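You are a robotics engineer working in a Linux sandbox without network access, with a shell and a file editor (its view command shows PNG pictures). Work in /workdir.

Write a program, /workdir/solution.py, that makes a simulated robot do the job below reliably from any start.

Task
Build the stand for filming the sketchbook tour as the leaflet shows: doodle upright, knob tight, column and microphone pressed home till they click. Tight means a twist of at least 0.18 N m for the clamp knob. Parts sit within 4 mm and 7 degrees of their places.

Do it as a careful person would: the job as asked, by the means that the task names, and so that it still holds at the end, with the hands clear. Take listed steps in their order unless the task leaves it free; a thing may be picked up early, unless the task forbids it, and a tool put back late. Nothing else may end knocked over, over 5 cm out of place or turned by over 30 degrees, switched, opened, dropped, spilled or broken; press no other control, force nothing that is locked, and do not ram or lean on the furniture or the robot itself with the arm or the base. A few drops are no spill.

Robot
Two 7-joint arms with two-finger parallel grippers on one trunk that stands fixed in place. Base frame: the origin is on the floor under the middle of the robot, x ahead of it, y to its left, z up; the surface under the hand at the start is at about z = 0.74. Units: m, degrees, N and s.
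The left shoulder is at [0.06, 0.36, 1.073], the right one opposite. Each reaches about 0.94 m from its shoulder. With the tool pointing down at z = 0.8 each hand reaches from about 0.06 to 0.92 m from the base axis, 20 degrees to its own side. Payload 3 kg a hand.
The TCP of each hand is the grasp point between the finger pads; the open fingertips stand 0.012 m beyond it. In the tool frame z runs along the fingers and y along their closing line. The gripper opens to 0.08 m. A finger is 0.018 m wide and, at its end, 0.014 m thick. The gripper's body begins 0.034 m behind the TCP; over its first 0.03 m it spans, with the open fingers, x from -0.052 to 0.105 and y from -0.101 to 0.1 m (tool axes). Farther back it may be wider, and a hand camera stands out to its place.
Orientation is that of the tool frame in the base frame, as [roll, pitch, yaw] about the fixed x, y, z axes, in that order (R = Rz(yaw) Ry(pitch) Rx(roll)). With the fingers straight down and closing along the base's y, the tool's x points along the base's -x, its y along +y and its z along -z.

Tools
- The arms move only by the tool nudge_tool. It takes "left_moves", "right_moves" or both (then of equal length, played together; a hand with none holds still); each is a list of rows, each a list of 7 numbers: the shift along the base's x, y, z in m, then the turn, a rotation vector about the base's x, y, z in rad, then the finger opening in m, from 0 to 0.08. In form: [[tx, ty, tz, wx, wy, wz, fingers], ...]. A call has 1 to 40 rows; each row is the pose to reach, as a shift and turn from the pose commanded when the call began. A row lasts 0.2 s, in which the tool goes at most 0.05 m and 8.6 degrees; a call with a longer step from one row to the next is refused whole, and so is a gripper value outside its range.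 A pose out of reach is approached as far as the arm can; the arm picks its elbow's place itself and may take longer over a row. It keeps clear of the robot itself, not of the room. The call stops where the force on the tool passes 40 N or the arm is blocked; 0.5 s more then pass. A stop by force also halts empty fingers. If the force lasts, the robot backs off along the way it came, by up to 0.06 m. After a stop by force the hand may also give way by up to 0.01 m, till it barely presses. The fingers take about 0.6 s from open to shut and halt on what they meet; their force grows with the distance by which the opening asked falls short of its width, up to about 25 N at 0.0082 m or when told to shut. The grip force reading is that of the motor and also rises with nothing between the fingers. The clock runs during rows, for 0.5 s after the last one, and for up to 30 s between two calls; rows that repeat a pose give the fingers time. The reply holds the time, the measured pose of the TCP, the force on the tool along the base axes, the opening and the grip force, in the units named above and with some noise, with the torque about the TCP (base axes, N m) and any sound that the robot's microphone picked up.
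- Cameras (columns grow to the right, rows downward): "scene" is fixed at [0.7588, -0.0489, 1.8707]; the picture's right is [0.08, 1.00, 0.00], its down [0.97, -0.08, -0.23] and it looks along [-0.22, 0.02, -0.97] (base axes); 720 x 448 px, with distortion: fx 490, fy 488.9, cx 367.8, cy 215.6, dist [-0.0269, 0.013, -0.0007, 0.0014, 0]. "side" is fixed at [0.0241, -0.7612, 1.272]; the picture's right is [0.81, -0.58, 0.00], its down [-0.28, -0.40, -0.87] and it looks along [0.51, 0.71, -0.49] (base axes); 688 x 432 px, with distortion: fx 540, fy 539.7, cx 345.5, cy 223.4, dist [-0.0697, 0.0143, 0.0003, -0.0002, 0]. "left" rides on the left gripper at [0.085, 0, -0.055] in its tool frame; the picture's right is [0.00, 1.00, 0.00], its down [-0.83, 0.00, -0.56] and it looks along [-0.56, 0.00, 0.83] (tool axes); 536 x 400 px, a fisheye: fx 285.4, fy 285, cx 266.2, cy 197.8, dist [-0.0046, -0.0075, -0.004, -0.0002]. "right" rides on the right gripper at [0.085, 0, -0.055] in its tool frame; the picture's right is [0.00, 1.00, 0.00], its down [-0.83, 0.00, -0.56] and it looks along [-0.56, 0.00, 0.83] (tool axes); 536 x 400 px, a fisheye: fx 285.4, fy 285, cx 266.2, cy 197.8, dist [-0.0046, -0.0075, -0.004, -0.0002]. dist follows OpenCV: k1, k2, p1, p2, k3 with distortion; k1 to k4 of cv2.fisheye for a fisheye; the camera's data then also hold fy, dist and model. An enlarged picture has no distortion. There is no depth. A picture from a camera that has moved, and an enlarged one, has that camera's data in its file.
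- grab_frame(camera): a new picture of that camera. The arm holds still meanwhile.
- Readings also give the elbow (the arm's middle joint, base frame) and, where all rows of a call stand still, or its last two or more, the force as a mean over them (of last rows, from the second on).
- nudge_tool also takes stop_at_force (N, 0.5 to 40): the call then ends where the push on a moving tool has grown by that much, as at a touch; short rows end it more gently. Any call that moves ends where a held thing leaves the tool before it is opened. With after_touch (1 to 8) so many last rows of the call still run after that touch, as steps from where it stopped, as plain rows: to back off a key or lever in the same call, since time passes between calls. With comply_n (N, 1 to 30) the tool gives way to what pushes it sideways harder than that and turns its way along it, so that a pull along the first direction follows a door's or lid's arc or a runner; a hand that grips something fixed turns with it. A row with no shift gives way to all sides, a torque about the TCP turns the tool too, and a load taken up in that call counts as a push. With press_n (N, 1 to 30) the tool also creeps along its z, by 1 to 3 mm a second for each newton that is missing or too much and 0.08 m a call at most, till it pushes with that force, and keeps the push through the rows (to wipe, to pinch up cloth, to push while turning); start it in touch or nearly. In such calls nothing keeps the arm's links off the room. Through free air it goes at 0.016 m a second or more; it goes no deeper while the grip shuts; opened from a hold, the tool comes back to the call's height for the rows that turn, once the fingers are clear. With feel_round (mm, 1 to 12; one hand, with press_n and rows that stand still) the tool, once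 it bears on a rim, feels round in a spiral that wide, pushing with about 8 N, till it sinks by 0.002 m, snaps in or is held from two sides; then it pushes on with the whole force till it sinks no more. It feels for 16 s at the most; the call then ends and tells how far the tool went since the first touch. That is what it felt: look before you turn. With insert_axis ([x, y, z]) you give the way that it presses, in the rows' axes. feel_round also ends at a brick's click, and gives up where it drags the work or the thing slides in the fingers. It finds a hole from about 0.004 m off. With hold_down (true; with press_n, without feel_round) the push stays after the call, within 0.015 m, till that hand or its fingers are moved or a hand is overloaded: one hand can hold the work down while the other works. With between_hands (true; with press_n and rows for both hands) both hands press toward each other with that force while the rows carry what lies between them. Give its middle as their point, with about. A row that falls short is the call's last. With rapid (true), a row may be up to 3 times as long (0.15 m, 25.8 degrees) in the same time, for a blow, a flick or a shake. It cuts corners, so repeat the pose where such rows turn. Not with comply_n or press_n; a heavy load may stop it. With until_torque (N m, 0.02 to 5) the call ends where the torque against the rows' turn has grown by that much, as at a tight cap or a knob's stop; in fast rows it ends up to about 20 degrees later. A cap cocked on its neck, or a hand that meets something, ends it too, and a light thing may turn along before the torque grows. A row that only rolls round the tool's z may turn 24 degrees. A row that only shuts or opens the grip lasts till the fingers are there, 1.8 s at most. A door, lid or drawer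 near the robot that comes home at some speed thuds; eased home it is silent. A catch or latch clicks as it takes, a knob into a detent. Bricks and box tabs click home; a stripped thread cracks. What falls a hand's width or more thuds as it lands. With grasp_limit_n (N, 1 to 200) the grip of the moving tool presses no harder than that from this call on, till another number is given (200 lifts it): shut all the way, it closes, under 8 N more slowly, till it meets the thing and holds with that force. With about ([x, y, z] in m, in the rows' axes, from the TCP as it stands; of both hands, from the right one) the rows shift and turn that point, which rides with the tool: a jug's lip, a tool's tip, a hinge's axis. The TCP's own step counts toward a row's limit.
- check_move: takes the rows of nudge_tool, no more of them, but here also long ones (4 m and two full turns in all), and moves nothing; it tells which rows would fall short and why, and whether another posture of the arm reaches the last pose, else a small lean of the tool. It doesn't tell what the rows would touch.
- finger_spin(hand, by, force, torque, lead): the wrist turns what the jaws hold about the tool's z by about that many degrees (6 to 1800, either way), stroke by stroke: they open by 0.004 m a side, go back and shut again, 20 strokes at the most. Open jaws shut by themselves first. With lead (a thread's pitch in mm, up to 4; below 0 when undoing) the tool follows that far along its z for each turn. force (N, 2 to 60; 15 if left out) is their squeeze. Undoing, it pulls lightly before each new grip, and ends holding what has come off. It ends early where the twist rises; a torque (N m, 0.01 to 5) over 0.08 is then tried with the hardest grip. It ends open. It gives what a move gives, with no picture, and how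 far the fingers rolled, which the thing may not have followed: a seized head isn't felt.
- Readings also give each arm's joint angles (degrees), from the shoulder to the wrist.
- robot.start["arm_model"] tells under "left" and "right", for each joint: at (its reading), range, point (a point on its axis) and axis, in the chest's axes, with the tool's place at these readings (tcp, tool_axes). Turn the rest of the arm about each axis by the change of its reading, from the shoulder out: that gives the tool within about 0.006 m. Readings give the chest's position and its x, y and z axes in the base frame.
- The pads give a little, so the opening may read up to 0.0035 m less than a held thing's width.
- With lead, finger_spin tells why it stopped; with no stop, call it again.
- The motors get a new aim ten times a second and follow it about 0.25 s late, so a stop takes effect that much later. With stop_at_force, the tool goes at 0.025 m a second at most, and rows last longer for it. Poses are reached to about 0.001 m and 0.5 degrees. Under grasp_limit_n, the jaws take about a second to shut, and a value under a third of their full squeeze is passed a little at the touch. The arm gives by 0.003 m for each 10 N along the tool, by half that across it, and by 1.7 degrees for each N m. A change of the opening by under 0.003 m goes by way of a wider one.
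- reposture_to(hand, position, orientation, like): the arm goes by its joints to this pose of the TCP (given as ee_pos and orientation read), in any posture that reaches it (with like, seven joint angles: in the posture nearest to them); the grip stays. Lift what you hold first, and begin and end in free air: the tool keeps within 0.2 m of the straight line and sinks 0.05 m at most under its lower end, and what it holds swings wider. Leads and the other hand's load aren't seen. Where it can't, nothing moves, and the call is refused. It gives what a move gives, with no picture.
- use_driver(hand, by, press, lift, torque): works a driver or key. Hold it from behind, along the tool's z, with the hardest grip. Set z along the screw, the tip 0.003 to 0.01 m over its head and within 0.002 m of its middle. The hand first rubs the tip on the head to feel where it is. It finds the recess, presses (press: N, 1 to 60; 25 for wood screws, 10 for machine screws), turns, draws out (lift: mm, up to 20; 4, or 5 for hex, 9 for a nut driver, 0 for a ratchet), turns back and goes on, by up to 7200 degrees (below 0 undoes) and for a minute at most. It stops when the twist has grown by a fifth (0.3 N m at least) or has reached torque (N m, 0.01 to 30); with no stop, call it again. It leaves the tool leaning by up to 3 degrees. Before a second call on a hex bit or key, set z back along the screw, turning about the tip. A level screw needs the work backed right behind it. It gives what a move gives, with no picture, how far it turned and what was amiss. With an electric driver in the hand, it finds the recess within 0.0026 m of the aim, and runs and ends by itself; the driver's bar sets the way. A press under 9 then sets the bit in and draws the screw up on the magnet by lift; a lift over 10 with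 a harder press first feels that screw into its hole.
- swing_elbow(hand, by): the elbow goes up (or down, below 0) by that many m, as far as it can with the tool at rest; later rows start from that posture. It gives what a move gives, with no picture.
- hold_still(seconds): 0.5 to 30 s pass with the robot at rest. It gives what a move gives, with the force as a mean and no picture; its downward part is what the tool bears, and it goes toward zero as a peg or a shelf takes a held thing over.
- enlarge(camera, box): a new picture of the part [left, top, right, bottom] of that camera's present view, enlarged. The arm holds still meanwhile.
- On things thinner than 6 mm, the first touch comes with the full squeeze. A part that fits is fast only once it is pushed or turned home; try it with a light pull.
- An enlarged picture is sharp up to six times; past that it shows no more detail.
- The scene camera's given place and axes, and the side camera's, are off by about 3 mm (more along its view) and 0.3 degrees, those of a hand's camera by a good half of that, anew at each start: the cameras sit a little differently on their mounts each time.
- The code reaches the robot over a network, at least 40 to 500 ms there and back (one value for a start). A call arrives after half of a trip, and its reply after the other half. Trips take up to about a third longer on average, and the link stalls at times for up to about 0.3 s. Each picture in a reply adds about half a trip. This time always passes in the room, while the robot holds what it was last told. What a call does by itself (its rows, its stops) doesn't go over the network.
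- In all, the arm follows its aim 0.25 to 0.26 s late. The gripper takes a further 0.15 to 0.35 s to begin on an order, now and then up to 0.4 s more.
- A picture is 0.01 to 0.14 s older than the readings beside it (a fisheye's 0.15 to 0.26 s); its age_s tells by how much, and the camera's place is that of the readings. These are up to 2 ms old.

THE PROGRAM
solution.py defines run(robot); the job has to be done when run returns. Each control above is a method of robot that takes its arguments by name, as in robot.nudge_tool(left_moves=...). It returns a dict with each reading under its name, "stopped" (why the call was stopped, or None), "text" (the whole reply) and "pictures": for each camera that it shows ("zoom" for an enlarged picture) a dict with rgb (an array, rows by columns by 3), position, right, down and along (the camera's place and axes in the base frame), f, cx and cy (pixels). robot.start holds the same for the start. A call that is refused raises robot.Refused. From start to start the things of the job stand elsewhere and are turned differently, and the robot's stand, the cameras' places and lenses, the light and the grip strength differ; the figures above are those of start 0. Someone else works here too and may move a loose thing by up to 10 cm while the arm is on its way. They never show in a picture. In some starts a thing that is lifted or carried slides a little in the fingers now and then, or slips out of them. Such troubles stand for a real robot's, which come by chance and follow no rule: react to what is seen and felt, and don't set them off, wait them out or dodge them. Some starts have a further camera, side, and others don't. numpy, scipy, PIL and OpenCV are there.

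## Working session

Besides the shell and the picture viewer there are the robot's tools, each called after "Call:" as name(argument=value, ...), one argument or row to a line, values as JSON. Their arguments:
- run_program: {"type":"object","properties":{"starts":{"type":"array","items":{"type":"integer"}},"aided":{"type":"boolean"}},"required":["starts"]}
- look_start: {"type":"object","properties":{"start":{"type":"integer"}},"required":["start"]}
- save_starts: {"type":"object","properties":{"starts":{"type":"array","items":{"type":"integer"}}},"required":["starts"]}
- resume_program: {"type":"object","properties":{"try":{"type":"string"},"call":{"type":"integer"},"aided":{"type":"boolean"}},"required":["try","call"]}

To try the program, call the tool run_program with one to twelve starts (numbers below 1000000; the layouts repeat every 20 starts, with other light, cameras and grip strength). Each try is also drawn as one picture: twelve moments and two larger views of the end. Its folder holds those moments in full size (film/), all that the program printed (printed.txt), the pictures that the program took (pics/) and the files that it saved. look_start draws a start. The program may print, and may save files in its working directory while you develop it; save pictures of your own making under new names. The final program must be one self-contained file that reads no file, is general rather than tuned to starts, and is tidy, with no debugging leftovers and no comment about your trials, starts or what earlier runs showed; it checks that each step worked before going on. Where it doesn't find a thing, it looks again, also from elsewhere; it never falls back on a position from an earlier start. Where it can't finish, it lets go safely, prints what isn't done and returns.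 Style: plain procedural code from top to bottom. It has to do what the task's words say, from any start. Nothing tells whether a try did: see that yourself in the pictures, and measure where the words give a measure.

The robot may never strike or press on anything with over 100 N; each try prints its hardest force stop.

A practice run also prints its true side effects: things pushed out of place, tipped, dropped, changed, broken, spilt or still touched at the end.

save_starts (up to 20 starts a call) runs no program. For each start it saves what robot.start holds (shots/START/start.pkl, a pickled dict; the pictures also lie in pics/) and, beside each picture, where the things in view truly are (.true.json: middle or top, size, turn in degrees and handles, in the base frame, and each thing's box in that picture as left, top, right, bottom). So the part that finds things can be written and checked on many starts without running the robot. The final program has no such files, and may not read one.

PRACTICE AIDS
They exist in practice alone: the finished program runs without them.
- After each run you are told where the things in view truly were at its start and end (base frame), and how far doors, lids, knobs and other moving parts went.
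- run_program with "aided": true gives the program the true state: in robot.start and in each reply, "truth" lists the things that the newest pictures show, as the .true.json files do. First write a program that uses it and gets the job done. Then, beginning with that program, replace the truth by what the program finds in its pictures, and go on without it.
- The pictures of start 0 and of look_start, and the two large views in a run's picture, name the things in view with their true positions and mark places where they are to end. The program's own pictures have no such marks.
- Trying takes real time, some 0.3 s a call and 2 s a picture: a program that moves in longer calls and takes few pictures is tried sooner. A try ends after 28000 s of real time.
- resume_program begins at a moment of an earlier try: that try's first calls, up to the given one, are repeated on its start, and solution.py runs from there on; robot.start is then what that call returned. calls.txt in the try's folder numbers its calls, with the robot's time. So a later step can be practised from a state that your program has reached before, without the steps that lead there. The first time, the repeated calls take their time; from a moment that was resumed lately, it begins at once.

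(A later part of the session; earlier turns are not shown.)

```bash
cd /workdir; cat dev/p5_plan.py
```

```text
# ---------------------------------------------------------------- choosing how to hold a part

# What a part sits on, its place there (mm), and the height above its place at which it meets the stand (mm).
SEATS = {
    'battery': ('base', (55.2, -62.1, 16), 5.8),
    'rest': ('base', (-30, 0, 15.8), 7),
    'book': ('rest', (0, 0, 17.2), 3.5),
    'column': ('base', (70.3, 0, 17.4), 26.3),
    'long spacer': ('column', (0, 0, 30.2), 149.1),
    'ring light': ('column', (0, 0, 90.2), 89.1),
    'short spacer': ('column', (0, 0, 112.2), 67.1),
    'arm': ('column', (0, 0, 147.2), 32.1),
    'knob': ('column', (0, 0, 169.2), 10.1),
    'microphone': ('arm', (-48, 0, 10), 6.8),
    'camera': ('arm', (-100.3, 0, -6), 16),
}
SLEEVES = ('long spacer', 'ring light', 'short spacer', 'arm')
SAGGING = ('ring light', 'arm')

# Middle of a hold (mm), direction in which the fingers close (degrees from x, or None for z), width (mm),
# how far the TCP may stay short of the middle (mm, the first is best), and what speaks against the hold.
HOLDS = {
    'battery': [((x, 0, 10), 90, 30, (11.5, 14), abs(x) / 12) for x in (0, 12, 20)]
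    + [((0, 0, 10), 0, 64, (11.5, 14), 2), ((0, 0, 10), None, 20, (4, 9), 2)],
    'rest': [((0, y, 4), 0, 58, (10, 12, 15), y / 10) for y in (0, 14)] + [((0, 35.7, 14), 0, 58.4, (4, 9), 2.5)],
    'book': [((0, y, 1), 0, 49, (5.5, 8.8, 12), abs(y) / 10) for y in (0, 12, -12)],
    'column': [((0, 0, z), 90, 16, (3, 6, 8), abs(z - 90) / 25) for z in (90, 105, 75, 115, 60, 150, 156)],
    'long spacer': [((0, 0, z), 90, 26, (0, 4, 8), 0.3 * k) for k, z in enumerate((50, 55, 40, 30))]
    + [((0, 0, 30), None, 60, (4, 8), 3)],
    'ring light': [((x, 0, 5.5), 90, 16, (8.5, 11), 0.3 * k) for k, x in enumerate((-38, -28))]
    + [((-100 + 42 * np.cos(a), 42 * np.sin(a), 7.4), np.degrees(a), 16, (6.5, 9), 2.5)
       for a in np.radians([45, -45, 90, -90])],
    'short spacer': [((0, 0, z), 90, 26, (0, 4, 8), 0.3 * k) for k, z in enumerate((30, 25, 17.5))]
    + [((0, 0, 17.5), None, 35, (4, 8), 3)],
    'arm': [((x, 0, 4.8), 90, 21.6, (9.2, 11.5), 0.5 * k) for k, x in enumerate((-50, -34, -62, -26))]
    + [((-100, 0, 2.5), 90, 65.6, (11.3,), 3)],
    'knob': [((0, 0, 11), 90, 31, (3.7, 6.5, 9.3), 0), ((0, 0, 9), None, 18, (2, 6), 3)],
    'microphone': [((0, 0, 28.5), 90, 21.2, (3.7, 7, 9.5), 0), ((0, 0, 9), 90, 16, (6, 9), 4)],
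    'camera': [((0, 0, 24), 90, 56, (6, 10), 0), ((0, 0, 24), 0, 40, (6, 10), 0.5), ((0, 0, 18.3), None, 36.6, (3, 8), 2)],
}


def seat(job, name):
    parent, place, _ = SEATS[name]
    return job.where[parent] @ pose(np.array(place) * MM)


def equals(name, T):
    """The poses that are as good as T; the book has a way up."""
    return [T] if name == 'book' else twins(name, T)


@lru_cache(None)
def grips(name):
    """All ways to hold a part: what speaks against each, the tool's pose in the part's frame, and the width."""
    found = []
    for middle, across, width, shorts, cost in HOLDS[name]:
        site = pose(np.array(middle) * MM, (90, 0, 0) if across is None else (0, 0, across - 90))
        boxes = gripper_boxes(min(WIDE, (width + 8) * MM))
        for quarter, more, flip in product(range(0, 360, 90), (-30, -15, -7.5, 0, 7.5, 15, 30, 45), (0, 180)):
            T = site @ pose(turn=(0, quarter + more, 0)) @ DOWN @ pose(turn=(0, 0, flip))
            collar_hidden = name in SAGGING and inverse(T)[0, 3] < 0
            for k, short in enumerate(shorts):
                if box_gap(backed(T, short * MM), *boxes, MODELS[name]['shell']) > 0.9 * MM:
                    found.append((cost + 0.8 * k + (more != 0) + 4 * collar_hidden, backed(T, short * MM), width * MM))
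    return [np.array(column) for column in zip(*found)]


def strain(job, hand, poses, steepest=92):
    """How awkward each of many tool poses is for an arm; infinite if out of reach or in the table."""
    lean = np.degrees(np.arccos(np.clip(-poses[..., 2, 2], -1, 1)))
    wrist = poses[..., :2, 3] - 0.207 * poses[..., :2, 2] - (0.06, 0.36 * HANDS[hand])
    yaw = np.arctan2(-poses[..., 1, 0] - poses[..., 0, 1], poses[..., 1, 1] - poses[..., 0, 0])
    twist = (np.degrees(yaw - np.arctan2(wrist[..., 1], wrist[..., 0])) + 40 * HANDS[hand] + 180) % 360 - 180
    reach = np.linalg.norm(wrist, axis=-1)
    middles, halves = gripper_boxes(0.02)
    low = poses[..., 2, 3] + (poses[..., 2, :3] @ middles.T - abs(poses[..., 2, :3]) @ halves.T).min(-1)
    cost = (lean / 32) ** 2 + (twist / 140) ** 4 + (twist / 200) ** 2 + (reach / 0.76) ** 6
    return np.where((lean < steepest) & (reach < 0.81) & (low > job.table), cost, np.inf)


def fall_for(name, hold):
    """How far over its place a sleeve has to be let go, for the hand to stay clear of the column."""
    middles, halves = gripper_boxes(0.04)
    lines = [(0, 0, 179.3), (3, 0, 179.3), (-3, 0, 179.3), (8, 8, 168), (8, -8, 168), (-8, 8, 168), (-8, -8, 168)]
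    depths = np.arange(0, 90, 1.5)
    points = (np.array(lines)[:, None] - depths[:, None] * UP - SEATS[name][1]) * MM
    inside = (abs(carry(inverse(hold), points)[:, :, None] - middles[:6]) < halves[:6] + 1.2 * MM).all(3).any((0, 2))
    return (depths[inside].max() + 1.5) * MM if inside.any() else 0.0


def crowding(job, poses, opening, exact, rough):
    """What speaks against some tool poses for their nearness to things; infinite if one would touch."""
    boxes, least = gripper_boxes(opening), 12 * MM
    for T in poses:
        least = min(least, box_gap(T, *boxes, rough, far=12 * MM))
        if least < 2 * MM or box_gap(T, *boxes, exact, job.table, 2 * MM) < 0.9 * MM:
            return np.inf
    return (12 - least / MM) ** 2 / 25


def rate_pick(job, hand, T, width, exact, rough):
    """The cost of taking a part with this tool pose, and the opening for it."""
    for extra, room in [(0, 14 * MM), (1, 8 * MM)]:
        opening = min(WIDE, width + room)
        cost = crowding(job, [backed(T, by) for by in (0, 0.02, 0.045, HOVER)] + [shifted(T, LIFT * UP)], opening, exact, rough)
        if cost < np.inf and all(arm_fits(job, hand, backed(T, by), rough) for by in (0, HOVER)):
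            return cost + extra + 3 * job.shunned.count(sign_of(hand, T)), opening
    return np.inf, None


def rate_place(job, hand, T, width, exact, rough, rise):
    """The cost of letting go of a part with this tool pose, coming from so far above."""
    stops = [T, shifted(T, rise * UP), backed(T, 0.02), backed(T, 0.04)]
    cost = crowding(job, stops, min(WIDE, width + 7 * MM), exact, rough)
    if cost < np.inf and all(arm_fits(job, hand, stop, rough) for stop in stops[:2]):
        return cost + 3 * job.shunned.count(sign_of(hand, T)), None
    return np.inf, None


def cheapest(costs, rate, bound):
    """Cost, number and detail of the best option under a bound, rating no more of them than needed."""
    best = np.inf, None, None
    for k in np.argsort(costs):
        if costs[k] >= min(bound, best[0]):
            break
        extra, detail = rate(k)
        if costs[k] + extra < min(bound, best[0]):
            best = costs[k] + extra, k, detail
    return best


def rolled(poses, degrees):
    """Tool poses tipped about the TCP, so that one finger stands higher than the other."""
    out = poses.copy()
    axes = unit(np.cross(poses[..., :3, 1], UP)).reshape(-1, 3)
    turns = Rotation.from_rotvec(axes * np.radians(degrees)).as_matrix().reshape(poses.shape[:-2] + (3, 3))
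    out[..., :3, :3] = turns @ poses[..., :3, :3]
    return out


def ways_to_pick(name, T):
    """For each grip the tool poses that give it on a part that lies so, and what speaks against their rolls."""
    picks = np.array(equals(name, T)) @ grips(name)[1][:, None]
    rolls, roll_costs = ([0, 8, -8, 15, -15], [0, 1.6, 1.6, 3, 3]) if name == 'column' else ([0, 7, -7], [0, 3, 3])
    return np.concatenate([rolled(picks, roll) for roll in rolls], axis=1), np.repeat(roll_costs, picks.shape[1])


def surroundings(job, name, poses):
    """Points on the well known and on the roughly known things near some poses of a part."""
    known = [other for other in job.where if other in job.fitted or 'board' in other]
    clouds = [np.concatenate([carry(job.where[other], MODELS[other]['shell']) for other in known]),
              obstacles(job, known + [name])]
    tree = cKDTree(np.array(poses)[:, :2, 3])
    return [points[tree.query(points[:, :2])[0] < reach] for points, reach in zip(clouds, (0.33, 0.5))]


def plan_move(job, name, goals, onto_stand, like=None):
    """The easiest hand and grip that take a part from where it lies to one of some poses, or None.

    With like, only that plan's hand and grips that are turned about as its are weighed."""
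    start = job.where[name]
    exact, rough = surroundings(job, name, [start])
    at_pick = np.concatenate([exact, carry(start, MODELS[name]['shell'])]), rough
    at_place = surroundings(job, name, goals)
    costs, holds, widths = grips(name)
    ends = np.array([T for goal in goals for T in equals(name, goal)])
    (picks, roll_costs), places = ways_to_pick(name, start), ends @ holds[:, None]
    if like:
        roll_costs = np.where(np.einsum('ijkl,kl->ij', picks[..., :3, :3], like.pick[:3, :3]) > 2.8, roll_costs, np.inf)
    falls = np.zeros(places.shape[:2])
    if onto_stand and name in SLEEVES:
        for k, twin in np.argwhere((places[..., 2, 2] < 0.05) & np.isfinite(roll_costs + costs[:, None]).any(1)[:, None]):
            same = np.flatnonzero(ends[:twin, 2, 2] * ends[twin, 2, 2] > 0)
            falls[k, twin] = falls[k, same[0]] if len(same) else fall_for(name, inverse(goals[0]) @ places[k, twin])
    places[..., 2, 3] += falls
    rise = (SEATS[name][2] + 15) * MM if onto_stand else 0.03
    choices = []
    for hand in [like.hand] if like else HANDS:
        pick_costs = strain(job, hand, picks) + roll_costs
        place_costs = strain(job, hand, places, 3 if onto_stand and name == 'knob' else 92) + falls / (5 * MM)
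        least = costs + pick_costs.min(1) + place_costs.min(1)
        choices += [(least[k], k, hand, pick_costs[k], place_costs[k]) for k in np.flatnonzero(least < np.inf)]
    best, bound = None, 22
    for least, k, hand, pick_costs, place_costs in sorted(choices, key=lambda choice: choice[0]):
        if least >= bound:
            break
        pick_cost, i, opening = cheapest(
            pick_costs, lambda i: rate_pick(job, hand, picks[k, i], widths[k], *at_pick),
            bound - costs[k] - place_costs.min())
        place_cost, j, _ = cheapest(
            place_costs, lambda j: rate_place(job, hand, places[k, j], widths[k], *at_place, rise - falls[k, j]),
            bound - costs[k] - pick_cost)
        if place_cost < np.inf:
            bound = costs[k] + pick_cost + place_cost
            goal = goals[j * len(goals) // len(ends)]
            best = SimpleNamespace(name=name, hand=hand, grip=inverse(ends[j] @ holds[k]) @ goal, width=widths[k],
                                   pick=picks[k, i], place=places[k, j], opening=opening, start=start, goal=goal,
                                   onto_stand=onto_stand, fall=falls[k, j], cost=bound)
    return best


def sign_of(hand, T):
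    """A coarse name for a tool pose, by which one that failed is known again."""
    return hand, *np.rint(T[:3, 3] / 0.02), *np.rint(2 * T[:3, 0])


def free_places(job, name, turn, apart=0.0, side=0):
    """Poses in which a part that is turned so has room, the best for each of some yaws.

    They are so far apart from the stand and, if it can be, on one side of the table."""
    things = obstacles(job, [name])
    stand = job.where['base'][:3, 3]
    spots = np.array([(x, y, 0) for x in np.arange(0.34, 0.76, 0.02) for y in np.arange(-0.72, 0.55, 0.02)])
    spots[:, 2] = level_at(job, spots)
    inside = -spots[:, :2] @ job.table_top[:, :2].T - job.table_top[:, 2]
    trees = {z: cKDTree(things[things[:, 2] > z + 2 * MM, :2]) for z in set(spots[:, 2])}
    tall = cKDTree(things[things[:, 2] > job.table + 0.028, :2]).query(spots[:, :2])[0]
    away = np.linalg.norm(spots[:, :2] - stand[:2], axis=1)
    places = []
    for yaw in range(0, 360 if any(turn) else PERIOD[name] or 1, 45):
        T = pose(turn=(0, 0, yaw)) @ resting(name, turn)
        outline = carry(T, MODELS[name]['shell'][::1 + len(MODELS[name]['shell']) // 60])
        feet, room = spots[:, None] + outline, np.zeros(len(spots))
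        to_edge = (inside - (outline[:, :2] @ job.table_top[:, :2].T).max(0)).min(1)
        level = (level_at(job, feet) == spots[:, 2:]).all(1) & (spots[:, 2] < job.table + 0.01)
        for z, tree in trees.items():
            some = (spots[:, 2] == z) & level & (away > apart) & (to_edge > 0.03)
            room[some] = tree.query(feet[some, :, :2], distance_upper_bound=0.06)[0].min(1)
        merit = np.minimum(room, 0.06) + 0.5 * np.minimum(tall, 0.16) + 0.5 * np.minimum(to_edge, 0.08)
        merit += 0.5 * np.minimum(side * spots[:, 1], 0) - 0.1 * abs(spots[:, 0] - 0.52) - 0.05 * abs(away - 0.3)
        if room.max() > 12 * MM:
            places.append(shifted(T, spots[np.argmax(np.where(room > 12 * MM, merit, -1))]))
    return places


def plan_aside(job, name, turn, apart=0.0):
    """A move that lays a part on a free spot, turned so, on the side of either hand; or None."""
    for side in (0, 1, -1):
        places = free_places(job, name, turn, apart, side)
        plan = plan_move(job, name, places, False) if places else None
        if plan:
            return plan
    return None


def turns_to_rest_in(name):
    return TUMBLES[name] if name == 'column' else [(0, 0, 0)] + TUMBLES[name]


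def imagined(job, where, fitted=()):
    """A copy of the job in which some parts are elsewhere."""
    return SimpleNamespace(**{**vars(job), 'where': {**job.where, **where}, 'fitted': [*job.fitted, *fitted]})


def pick_cost(job, name, limit=12):
    """How hard it is to take a part at all, up to a limit."""
    start = job.where[name]
    exact, rough = surroundings(job, name, [start])
    costs, _, widths = grips(name)
    picks, roll_costs = ways_to_pick(name, start)
    found = limit
    for hand in HANDS:
        def rate(k):
            hold, twin = divmod(k, picks.shape[1])
            return rate_pick(job, hand, picks[hold, twin], widths[hold], exact, rough)
        found = min(found, cheapest((costs[:, None] + roll_costs + strain(job, hand, picks)).ravel(), rate, found)[0])
    return found


def plan_clearing(job):
    """A move that takes a part out of the way before the growing stand keeps the hands from it, or None."""
    later = job
    for name in PARTS:
        if name in job.fitted:
            continue
        if name in job.where and name not in job.cleared and pick_cost(later, name) > pick_cost(job, name) + 4:
            plan = plan_aside(job, name, (0, 0, 0), 0.22)
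            if plan:
                return plan
        later = imagined(later, {name: seat(later, name)}, [name])
    return None


def uprightness(name, T):
    return max(twin[2, 2] for twin in twins(name, T))


def plan_fitting(job, name):
    """The next move of a part: to its place, or where that is hard, to a spot from which it is easier; or None."""
    best = plan_move(job, name, [seat(job, name)], True)
    if best is None and pick_cost(job, name, 20) == 20:
        return None
    bound = best.cost - 4 if best else np.inf
    for turn in turns_to_rest_in(name):
        first = plan_aside(job, name, turn) if bound > 5 else None
        if first:
            then = plan_move(imagined(job, {name: first.goal}), name, [seat(job, name)], True)
            gain = uprightness(name, first.goal) - uprightness(name, job.where[name])
            if then or gain > 0.3 or gain > -0.3 and name not in job.cleared:
                cost = 0.5 * first.cost + (then.cost if then else 60 - 20 * gain)
                if cost < bound:
                    best, bound = first, cost
        if best and bound < 35 and not any(turn):
            break
    return best


def plan_making_room(job, name):
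    """A move that takes away the nearest loose part that keeps the hands from another one, or None."""
    here = outline_points(name, job.where[name])
    gaps = {other: cKDTree(here).query(outline_points(other, job.where[other]))[0].min() for other in PARTS
            if other in job.where and other != name and other not in job.fitted + job.cleared}
    for other in sorted(gaps, key=gaps.get):
        for turn in turns_to_rest_in(other) if gaps[other] < 0.12 and pick_cost(job, other) < 12 else []:
            plan = plan_aside(job, other, turn)
            if plan:
                return plan
    return None


def plan_next(job, name):
    """The next move toward getting a part into its place."""
    plan = (plan_clearing(job) if name == 'column' else None) or plan_fitting(job, name) or plan_making_room(job, name)
    if plan is None:
        raise Setback('no grip takes the %s toward its place' % name)
    return plan
```

```bash
cd /workdir; cat dev/p6_job.py
```

```text
# ---------------------------------------------------------------- picking up

def replan(job, plan):
    """The plan brought up to date with what has been seen since; None if it no longer makes sense."""
    goals = [seat(job, plan.name) if plan.onto_stand else plan.goal]
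    fresh = plan_move(job, plan.name, goals, plan.onto_stand, plan)
    if fresh and fresh.cost < plan.cost + 4:
        if plan.onto_stand or alike(plan.name, fresh.start, plan.start, 15 * MM, 8):
            return fresh
    return None


def side_look(job, plan):
    """A view of a part from beside the way that the hand will take to it."""
    start = tool(job, plan.hand)[:3, 3]
    beside = [plan.pick @ pose((x, y, -z)) for z in (0.11, 0.15) for x, y in [(0, 0.08), (0, -0.08), (0.06, 0), (-0.05, 0)]]
    beside[:2] = sorted(beside[:2], key=lambda T: np.linalg.norm(T[:3, 3] - start))
    view = view_from(job, plan.hand, beside + [backed(plan.pick, 0.11)],
                     outline_points(plan.name, job.where[plan.name], 45 * MM))
    if view is None:
        job.shunned.append(sign_of(plan.hand, plan.pick))
        raise Setback('there is no room to look at the %s' % plan.name)
    return view


def approach(job, plan):
    """Takes the hand close over a part, measuring it from two sides. Gives the final plan, or None if a new one is due."""
    name, hand = plan.name, plan.hand
    views = [side_look(job, plan)]
    for _ in range(3):
        if not recognise(job, views, name):
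            raise Setback('the %s is not where it was' % name)
        if len(views) == 1:
            refresh_neighbours(job, views[0], name)
        plan = replan(job, plan)
        if plan is None:
            if len(views) == 1 and not look_closer(job, name):
                raise Setback('the %s is not where it was' % name)
            return None
        job.opening[hand] = plan.opening
        if len(views) > 1 and arrived(job, hand, backed(plan.pick, HOVER), 12 * MM, 10):
            return plan
        travel(job, hand, backed(plan.pick, HOVER), [plan.pick])
        views.append(hand_view(job, hand, outline_points(name, job.where[name], 10 * MM)))
    return None


def pick_up(job, plan):
    """Shuts the fingers on a part that the hand is close over, and sees whether it lines up with them or stays as it lay."""
    name, hand = plan.name, plan.hand
    set_fingers(job, hand, plan.opening)
    settle(job, hand, backed(plan.pick, HOVER - 0.025))
    if feel(job, hand, plan.pick) and not arrived(job, hand, plan.pick, 2 * MM, 2):
        job.shunned.append(sign_of(hand, plan.pick))
        raise Setback('the fingers met something on their way to the %s' % name)
    view = hand_view(job, hand, outline_points(name, job.where[name], 6 * MM))
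    score, lay = best_fit([view], name, [job.where[name]], (2, 2, 1, 1, 1, 3), FINE)
    if score < 0.8 * SURE:
        raise Setback('the %s is no longer between the fingers' % name)
    set_fingers(job, hand, 0)
    if abs(job.readings[hand + '_opening'] - plan.width + MM) > 3.5 * MM:
        job.shunned.append(sign_of(hand, plan.pick))
        raise Setback('the fingers did not close on the %s' % name)
    now = tool(job, hand)
    off = inverse(now) @ plan.pick
    plan.grip = pose(off[:3, 3] * [1, 0, 1], np.degrees(turn_between(np.eye(4), off)) * [0, 1, 0]) @ plan.grip
    job.held = plan
    del job.where[name]
    view, score, found = measure_grip(job, (1, 0.6, 0.3, 0.5, 1, 0.5))
    if degrees_between(found, nearest_twin(name, lay, found)) > 2:
        askew_score, askew = best_fit([view], name, [nearest_twin(name, lay, found)], (1, 2, 0.5, 3, 1, 3), FINE, now[:3, :3])
        if askew_score > score + 0.08:
            score, found = askew_score, askew
    if score > SURE:
        plan.grip = inverse(now) @ found


def depth_in_seat(job):
    """How far the held part has gone into or onto what it is to sit on; None if it is not over its place."""
    name = job.held.name
    if SEATS[name][0] in job.fitted:
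        x, y, z = (inverse(seat(job, name)) @ tool(job, job.held.hand) @ job.held.grip)[:3, 3]
        if np.hypot(x, y) < 8 * MM:
            return SEATS[name][2] * MM - z
    return None


def lift(job, rise):
    """Raises the held part straight up, and at least clear of its place if it is there."""
    hand, depth = job.held.hand, depth_in_seat(job)
    if depth is not None:
        rise = max(rise, depth + 15 * MM)
    if rise > MM and feel(job, hand, shifted(tool(job, hand), rise * UP), 12):
        name = job.held.name
        let_go(job)
        raise Setback('the %s does not come free' % name)


# ---------------------------------------------------------------- putting down

def bring(job, goal, height):
    """The tool pose that holds the part so high over a pose."""
    return shifted(goal, height * UP) @ inverse(job.held.grip)


def height_over(job, goal):
    return (tool(job, job.held.hand) @ job.held.grip)[2, 3] - goal[2, 3]


def let_go(job):
    """Opens the fingers a little and draws them back."""
    held, job.held = job.held, None
    job.where[held.name] = tool(job, held.hand) @ held.grip
    set_fingers(job, held.hand, min(WIDE, held.width + 7 * MM))
    if feel(job, held.hand, backed(tool(job, held.hand), 0.04)):
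        raise Setback('the fingers caught on the %s' % held.name)


def hover_over(job, goal, height):
    """Carries the held part to so high over a pose. Tells whether it is then seen to be there."""
    for _ in range(3):
        travel(job, job.held.hand, bring(job, goal, height), [bring(job, goal, job.held.fall)])
        if check_grip(job) and arrived(job, job.held.hand, bring(job, goal, height), 8 * MM, 5):
            return True
    return False


def put_down(job, goal):
    """Sets the held part down on the table or a board."""
    hover_over(job, goal, 0.05)
    if not feel(job, job.held.hand, bring(job, goal, 0.02), 4):
        feel(job, job.held.hand, bring(job, goal, -8 * MM), 3, 2 * MM)
    let_go(job)


def put_aside(job):
    """Sets the held part down on a free spot that suits the grip it is in, or else just as it is held."""
    held = job.held
    as_held = tuple(np.degrees(turn_between(np.eye(4), tool(job, held.hand) @ held.grip)))
    for turn in turns_to_rest_in(held.name) + [as_held]:
        goals = [T for place in free_places(job, held.name, turn, 0, HANDS[held.hand]) for T in twins(held.name, place)]
        for fall in (0, 3 * MM, 8 * MM, 20 * MM) if goals else ():
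            places, near = shifted(np.array(goals), fall * UP) @ inverse(held.grip), surroundings(job, held.name, goals)
            best = cheapest(strain(job, held.hand, places),
                            lambda k: rate_place(job, held.hand, places[k], held.width, *near, 0.03), 22)[1]
            if best is not None:
                return put_down(job, shifted(goals[best], fall * UP))
    raise Setback('there is no room to put the %s down' % held.name)


# ---------------------------------------------------------------- fitting

CLICKING = ('column', 'microphone')
FASTENED = CLICKING + ('knob',)
TIGHT = 0.3
PITCH = 1.0
PLAY = {'book': 1.2, 'rest': 1.8, 'knob': 1.8, 'microphone': 1.8}


def refit_parent(job, hand, name):
    """Measures what a part is to sit on, with the hand that brings it; where that is hidden, the base.

    A view that grazes the table cannot tell farther from higher, and is believed only across its line of sight."""
    parent, _, entry = SEATS[name]
    reach = max(0.04, MODELS[name]['radius']) if parent != 'base' else 0.09
    looks = [(parent, carry(seat(job, name), entry * MM * UP + reach * AROUND), SURE),
             ('base', outline_points('base', job.where['base']), 0.25)]
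    for thing, points, enough in looks:
        view, start = hand_view(job, hand, points), job.where[thing]
        sight = unit(points.mean(0) - view['T'][:3, 3])
        grazing = max(0, 1 - 2 * sight[2] ** 2)
        axes = pose(turn=(0, 0, np.degrees(np.arctan2(sight[1], sight[0]))))[:3, :3]
        rest = 0.15 + 2 * grazing, 0.02, 0.02
        score, T = best_fit([view], thing, [start], (0.4 - 0.35 * grazing, 0.4, *rest, 0.02), FINE, axes)
        moved_score, moved = best_fit([view], thing, [start], (4 * (1.01 - grazing) ** 3, 4, *rest, 2), axes=axes)
        if moved_score > max(score + 0.08, 0.42):
            score, T = moved_score, moved
        if score > enough:
            T[2, 3] = start[2, 3]
            if thing == 'column':
                T = shifted(start, T[:3, 3] - start[:3, 3])
            if thing in ('base', 'column') or distance(start, T) > 2.5 * MM:
                return move_stand(job, T @ inverse(start) @ job.where['base'])
            job.where[thing] = T
            return
    raise Setback('the stand is not where it was')


def press(job, force, rows, **options):
    """Pushes the held part straight down with a force."""
    hand = job.held.hand
    play(job, hand, [tool(job, hand)] * rows, press_n=force, insert_axis=[0, 0, -1], **options)


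def lower(job, goal, until):
    """Lowers the held part by touch while it yields. Tells whether it got down to a height."""
    hand = job.held.hand
    for _ in range(5):
        before = height_over(job, goal)
        feel(job, hand, shifted(tool(job, hand), (job.held.fall - before - 2 * MM) * UP), 7, 4 * MM if before > 0.04 else 2 * MM)
        if height_over(job, goal) < until:
            return True
        if before - height_over(job, goal) < 0.5 * MM:
            break
    return False


def slip_in(job, goal, until):
    """Lowers the held part into its place. Where it meets a rim, it is lifted a little and tried to each side."""
    name, hand = job.held.name, job.held.hand
    step = PLAY.get(name, 2.5) * MM
    offsets = [far * step * np.array([np.cos(a), np.sin(a), 0])
               for far, first in [(1, 0), (1.8, 30)] for a in np.radians(first + np.array([0, 180, 60, 240, 120, 300]))]
    for offset in offsets + [np.zeros(3)]:
        if lower(job, goal, until):
            return True
        height = height_over(job, goal)
        if height < (SEATS[name][2] - 16) * MM:
            break
        feel(job, hand, shifted(tool(job, hand), 2.5 * MM * UP), 12)
        feel(job, hand, bring(job, shifted(goal, offset), height + 2.5 * MM))
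    press(job, 10, 10, feel_round=2)
    return height_over(job, goal) < until or lower(job, goal, until)


def click_home(job, goal):
    """Presses the held part down until it is heard to click or is all the way in."""
    job.sounds = ''
    if not slip_in(job, goal, 4.5 * MM):
        return False
    for force in (15, 22, 30):
        press(job, force, 8)
        if 'snap' in job.sounds or 'click' in job.sounds:
            return True
    return height_over(job, goal) < 1.2 * MM


def screw_tight(job, goal):
    """Sets the knob on the thread and turns it until the twist is well over what counts as tight.

    A knob that binds while it still stands high is taken off again."""
    if not slip_in(job, goal, 8.7 * MM):
        return False
    hand = job.held.hand
    for _ in range(5):
        reply = call(job, 'finger_spin', hand=hand, by=1440, force=20, torque=TIGHT, lead=PITCH)
        if 'torque asked for' in str(reply['stopped']):
            if height_over(job, goal) < 4.5 * MM:
                return True
            call(job, 'finger_spin', hand=hand, by=-1440, force=40, lead=-PITCH)
            break
    let_go(job)
    raise Setback('the knob does not come tight')


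def in_place(job, name):
    """Whether a part is on its seat; the ring light and the arm sag on the column until they are clamped."""
    T, goal = job.where[name], seat(job, name)
    off = nearest_twin(name, T, goal)[:3, 3] - goal[:3, 3]
    angle = degrees_between(T, goal) if name == 'book' else misfit(name, T, goal)[1]
    if name in SLEEVES:
        return np.linalg.norm(off[:2]) < 5 * MM and abs(off[2]) < 4 * MM and angle < 13
    return np.linalg.norm(off) < 3.5 * MM and angle < 5.5


def sits_well(job, hand, name):
    """Whether a part that was let go is seen in its place. It is noted where it is."""
    goal, released = seat(job, name), job.where[name]
    points = outline_points(name, goal, 10 * MM)
    starts = [goal @ pose((0, 0, 0.2 * MM * sag), (0, -sag, 0)) for sag in ((0, 2.5, 5, 8) if name in SAGGING else (0,))]
    views = [hand_view(job, hand, points)]
    score, job.where[name] = best_fit(views, name, starts, (2, 2, 2, 2, 2, 5), FINE)
    if score < 0.5 or not in_place(job, name):
        views += views_round(job, hand, points, 0.17, [(-50, 0), (50, 0)])
        score, job.where[name] = best_fit(views, name, starts + [released, shifted(goal, 6 * MM * UP)], (4, 4, 4, 6, 6, 8))
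    if score > SURE and not in_place(job, name):
        measure_stand(job, hand)
    return score > SURE and in_place(job, name)


def note_fitted(job, name):
    """Counts a part as one with the stand. Tightening the knob straightens what sagged."""
    job.fitted.append(name)
    for part in job.fitted[1:]:
        if part not in SAGGING or 'knob' in job.fitted:
            job.where[part] = seat(job, part)


def go_home(job, goal, attempt):
    """Takes the held part the last bit of its way. Tells whether it got there."""
    name = job.held.name
    if name in CLICKING:
        return click_home(job, goal)
    if name == 'knob':
        return screw_tight(job, goal)
    return slip_in(job, goal, job.held.fall + (6 if name in SLEEVES else 2 + attempt) * MM)


def put_in_place(job):
    """Carries the held part to its place, gets it home, lets go and checks it."""
    name, hand = job.held.name, job.held.hand
    entry = SEATS[name][2] * MM
    started = name in FASTENED and (depth_in_seat(job) or 0) > 2 * MM
    for attempt in range(3):
        if attempt or not started:
            lift(job, 0 if attempt else LIFT)
            if not hover_over(job, seat(job, name), entry + 15 * MM):
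                raise Setback('the %s has shifted too far in the fingers' % name)
            refit_parent(job, hand, name)
            settle(job, hand, bring(job, seat(job, name), entry + 4 * MM))
        if go_home(job, seat(job, name), attempt):
            break
    else:
        raise Setback('the %s does not go home' % name)
    let_go(job)
    if name not in FASTENED and not sits_well(job, hand, name):
        job.last_seen[name] = middle_of(name, seat(job, name))
        raise Setback('the %s does not sit in its place' % name)
    note_fitted(job, name)
    if name == 'knob':
        park(job, hand)


def move_part(job, plan):
    """Takes a part where a plan says, unless a closer look calls for a new plan."""
    if plan.onto_stand and plan.name == 'column':
        measure_stand(job, plan.hand)
    plan = approach(job, plan)
    if plan:
        pick_up(job, plan)
        if plan.onto_stand:
            return put_in_place(job)
        lift(job, LIFT)
        put_down(job, plan.goal)
        job.cleared.append(plan.name)


def free_hands(job):
    """Puts down what is held and draws the fingers back from whatever they are near."""
    if job.held:
        lift(job, 0)
        put_aside(job)
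    for hand in HANDS:
        if hand not in job.parked:
            if job.opening[hand] == 0:
                set_fingers(job, hand, min(WIDE, job.readings[hand + '_opening'] + 8 * MM))
            if hand_gap(job, tool(job, hand), WIDE, obstacles(job)) < 20 * MM:
                feel(job, hand, backed(tool(job, hand), 0.06), 8)


def fit_part(job, name):
    """Gets one part into its place, taking stock and starting afresh after each setback.

    Where a setback comes again, the tool poses of that plan count for less from then on."""
    doubtful, setbacks = name if name in job.last_seen or name not in job.where else None, []
    for _ in range(20):
        plan = None
        try:
            if doubtful:
                free_hands(job)
                take_stock(job)
                if not find_again(job, doubtful):
                    raise Setback('the %s is nowhere to be seen' % doubtful)
                doubtful = None
            if name not in FASTENED and in_place(job, name):
                return note_fitted(job, name)
            plan = plan_next(job, name)
            move_part(job, plan)
        except Setback as setback:
            print('Setback:', setback)
            doubtful = doubtful or (plan.name if plan else name)
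            if plan and str(setback) in setbacks:
                job.shunned += [sign_of(plan.hand, T) for T in (plan.pick, plan.place)]
            setbacks.append(str(setback))
        if name in job.fitted:
            return
        if job.lost.count(doubtful) > 1:
            break
    raise Setback('the %s could not be fitted' % name)


# ---------------------------------------------------------------- the job

def begin(job):
    """Takes both hands out of the scene camera's way and finds the things."""
    for _ in range(5):
        try:
            for hand in HANDS:
                if hand not in job.parked:
                    move(job, hand, shifted(tool(job, hand), (-0.05, 0, 1.1 - tool(job, hand)[2, 3])))
                    park(job, hand)
            return survey(job)
        except Setback as setback:
            print('Setback:', setback)
    raise Setback('the things on the table are not to be made out')


def look_over(job):
    """Looks at the finished stand from two sides. Loose parts that are not seen in their places count as not fitted."""
    hand = nearer_hand(job.where['base'][:3, 3])
    measure_stand(job, hand)
    points = np.concatenate([outline_points(name, job.where[name]) for name in PARTS])
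    views = list(views_round(job, hand, points, 0.26, [(-70, 15), (70, 15)]))
    for name in ('battery', 'book', 'camera'):
        model, goal = MODELS[name], seat(job, name)
        if any(unblocked(view, model, goal, model['skin']).mean() > 0.15 for view in views):
            score, job.where[name] = best_fit(views, name, [goal], (1.5, 1.5, 1.5, 1.5, 1.5, 3), FINE)
            if score < 0.25 or not in_place(job, name):
                job.fitted.remove(name)
                job.last_seen[name] = middle_of(name, goal)


def build(job):
    """Fits all parts in the leaflet's order, and once more any that the last look does not find in place."""
    for inspected in (False, True):
        for name in PARTS:
            if name not in job.fitted:
                fit_part(job, name)
        if not inspected:
            look_over(job)


def withdraw(job):
    """Sets down whatever is held and takes both hands clear."""
    for _ in range(3):
        try:
            free_hands(job)
            for hand in HANDS:
                park(job, hand)
            return
        except Setback as setback:
            print('Setback:', setback)


def run(robot):
    job = SimpleNamespace(robot=robot, readings=dict(robot.start), sounds='', table=0.74, table_top=None, where={},
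                          last_seen={}, fitted=['base'], cleared=[], held=None, clutter=np.zeros((0, 3)), parked=set(),
                          shunned=[], lost=[], arms={hand: read_arm(robot.start, hand) for hand in HANDS},
                          opening={hand: WIDE for hand in HANDS}, gain={hand: np.ones(3) for hand in HANDS},
                          mount={camera: np.eye(4) for camera in ('left', 'right', 'scene')})
    try:
        begin(job)
        build(job)
    except Setback as setback:
        print('Giving up:', setback)
    withdraw(job)
    missing = [name for name in PARTS if name not in job.fitted]
    print('Not fitted: ' + ', '.join(missing) if missing else 'The stand is built.')
```

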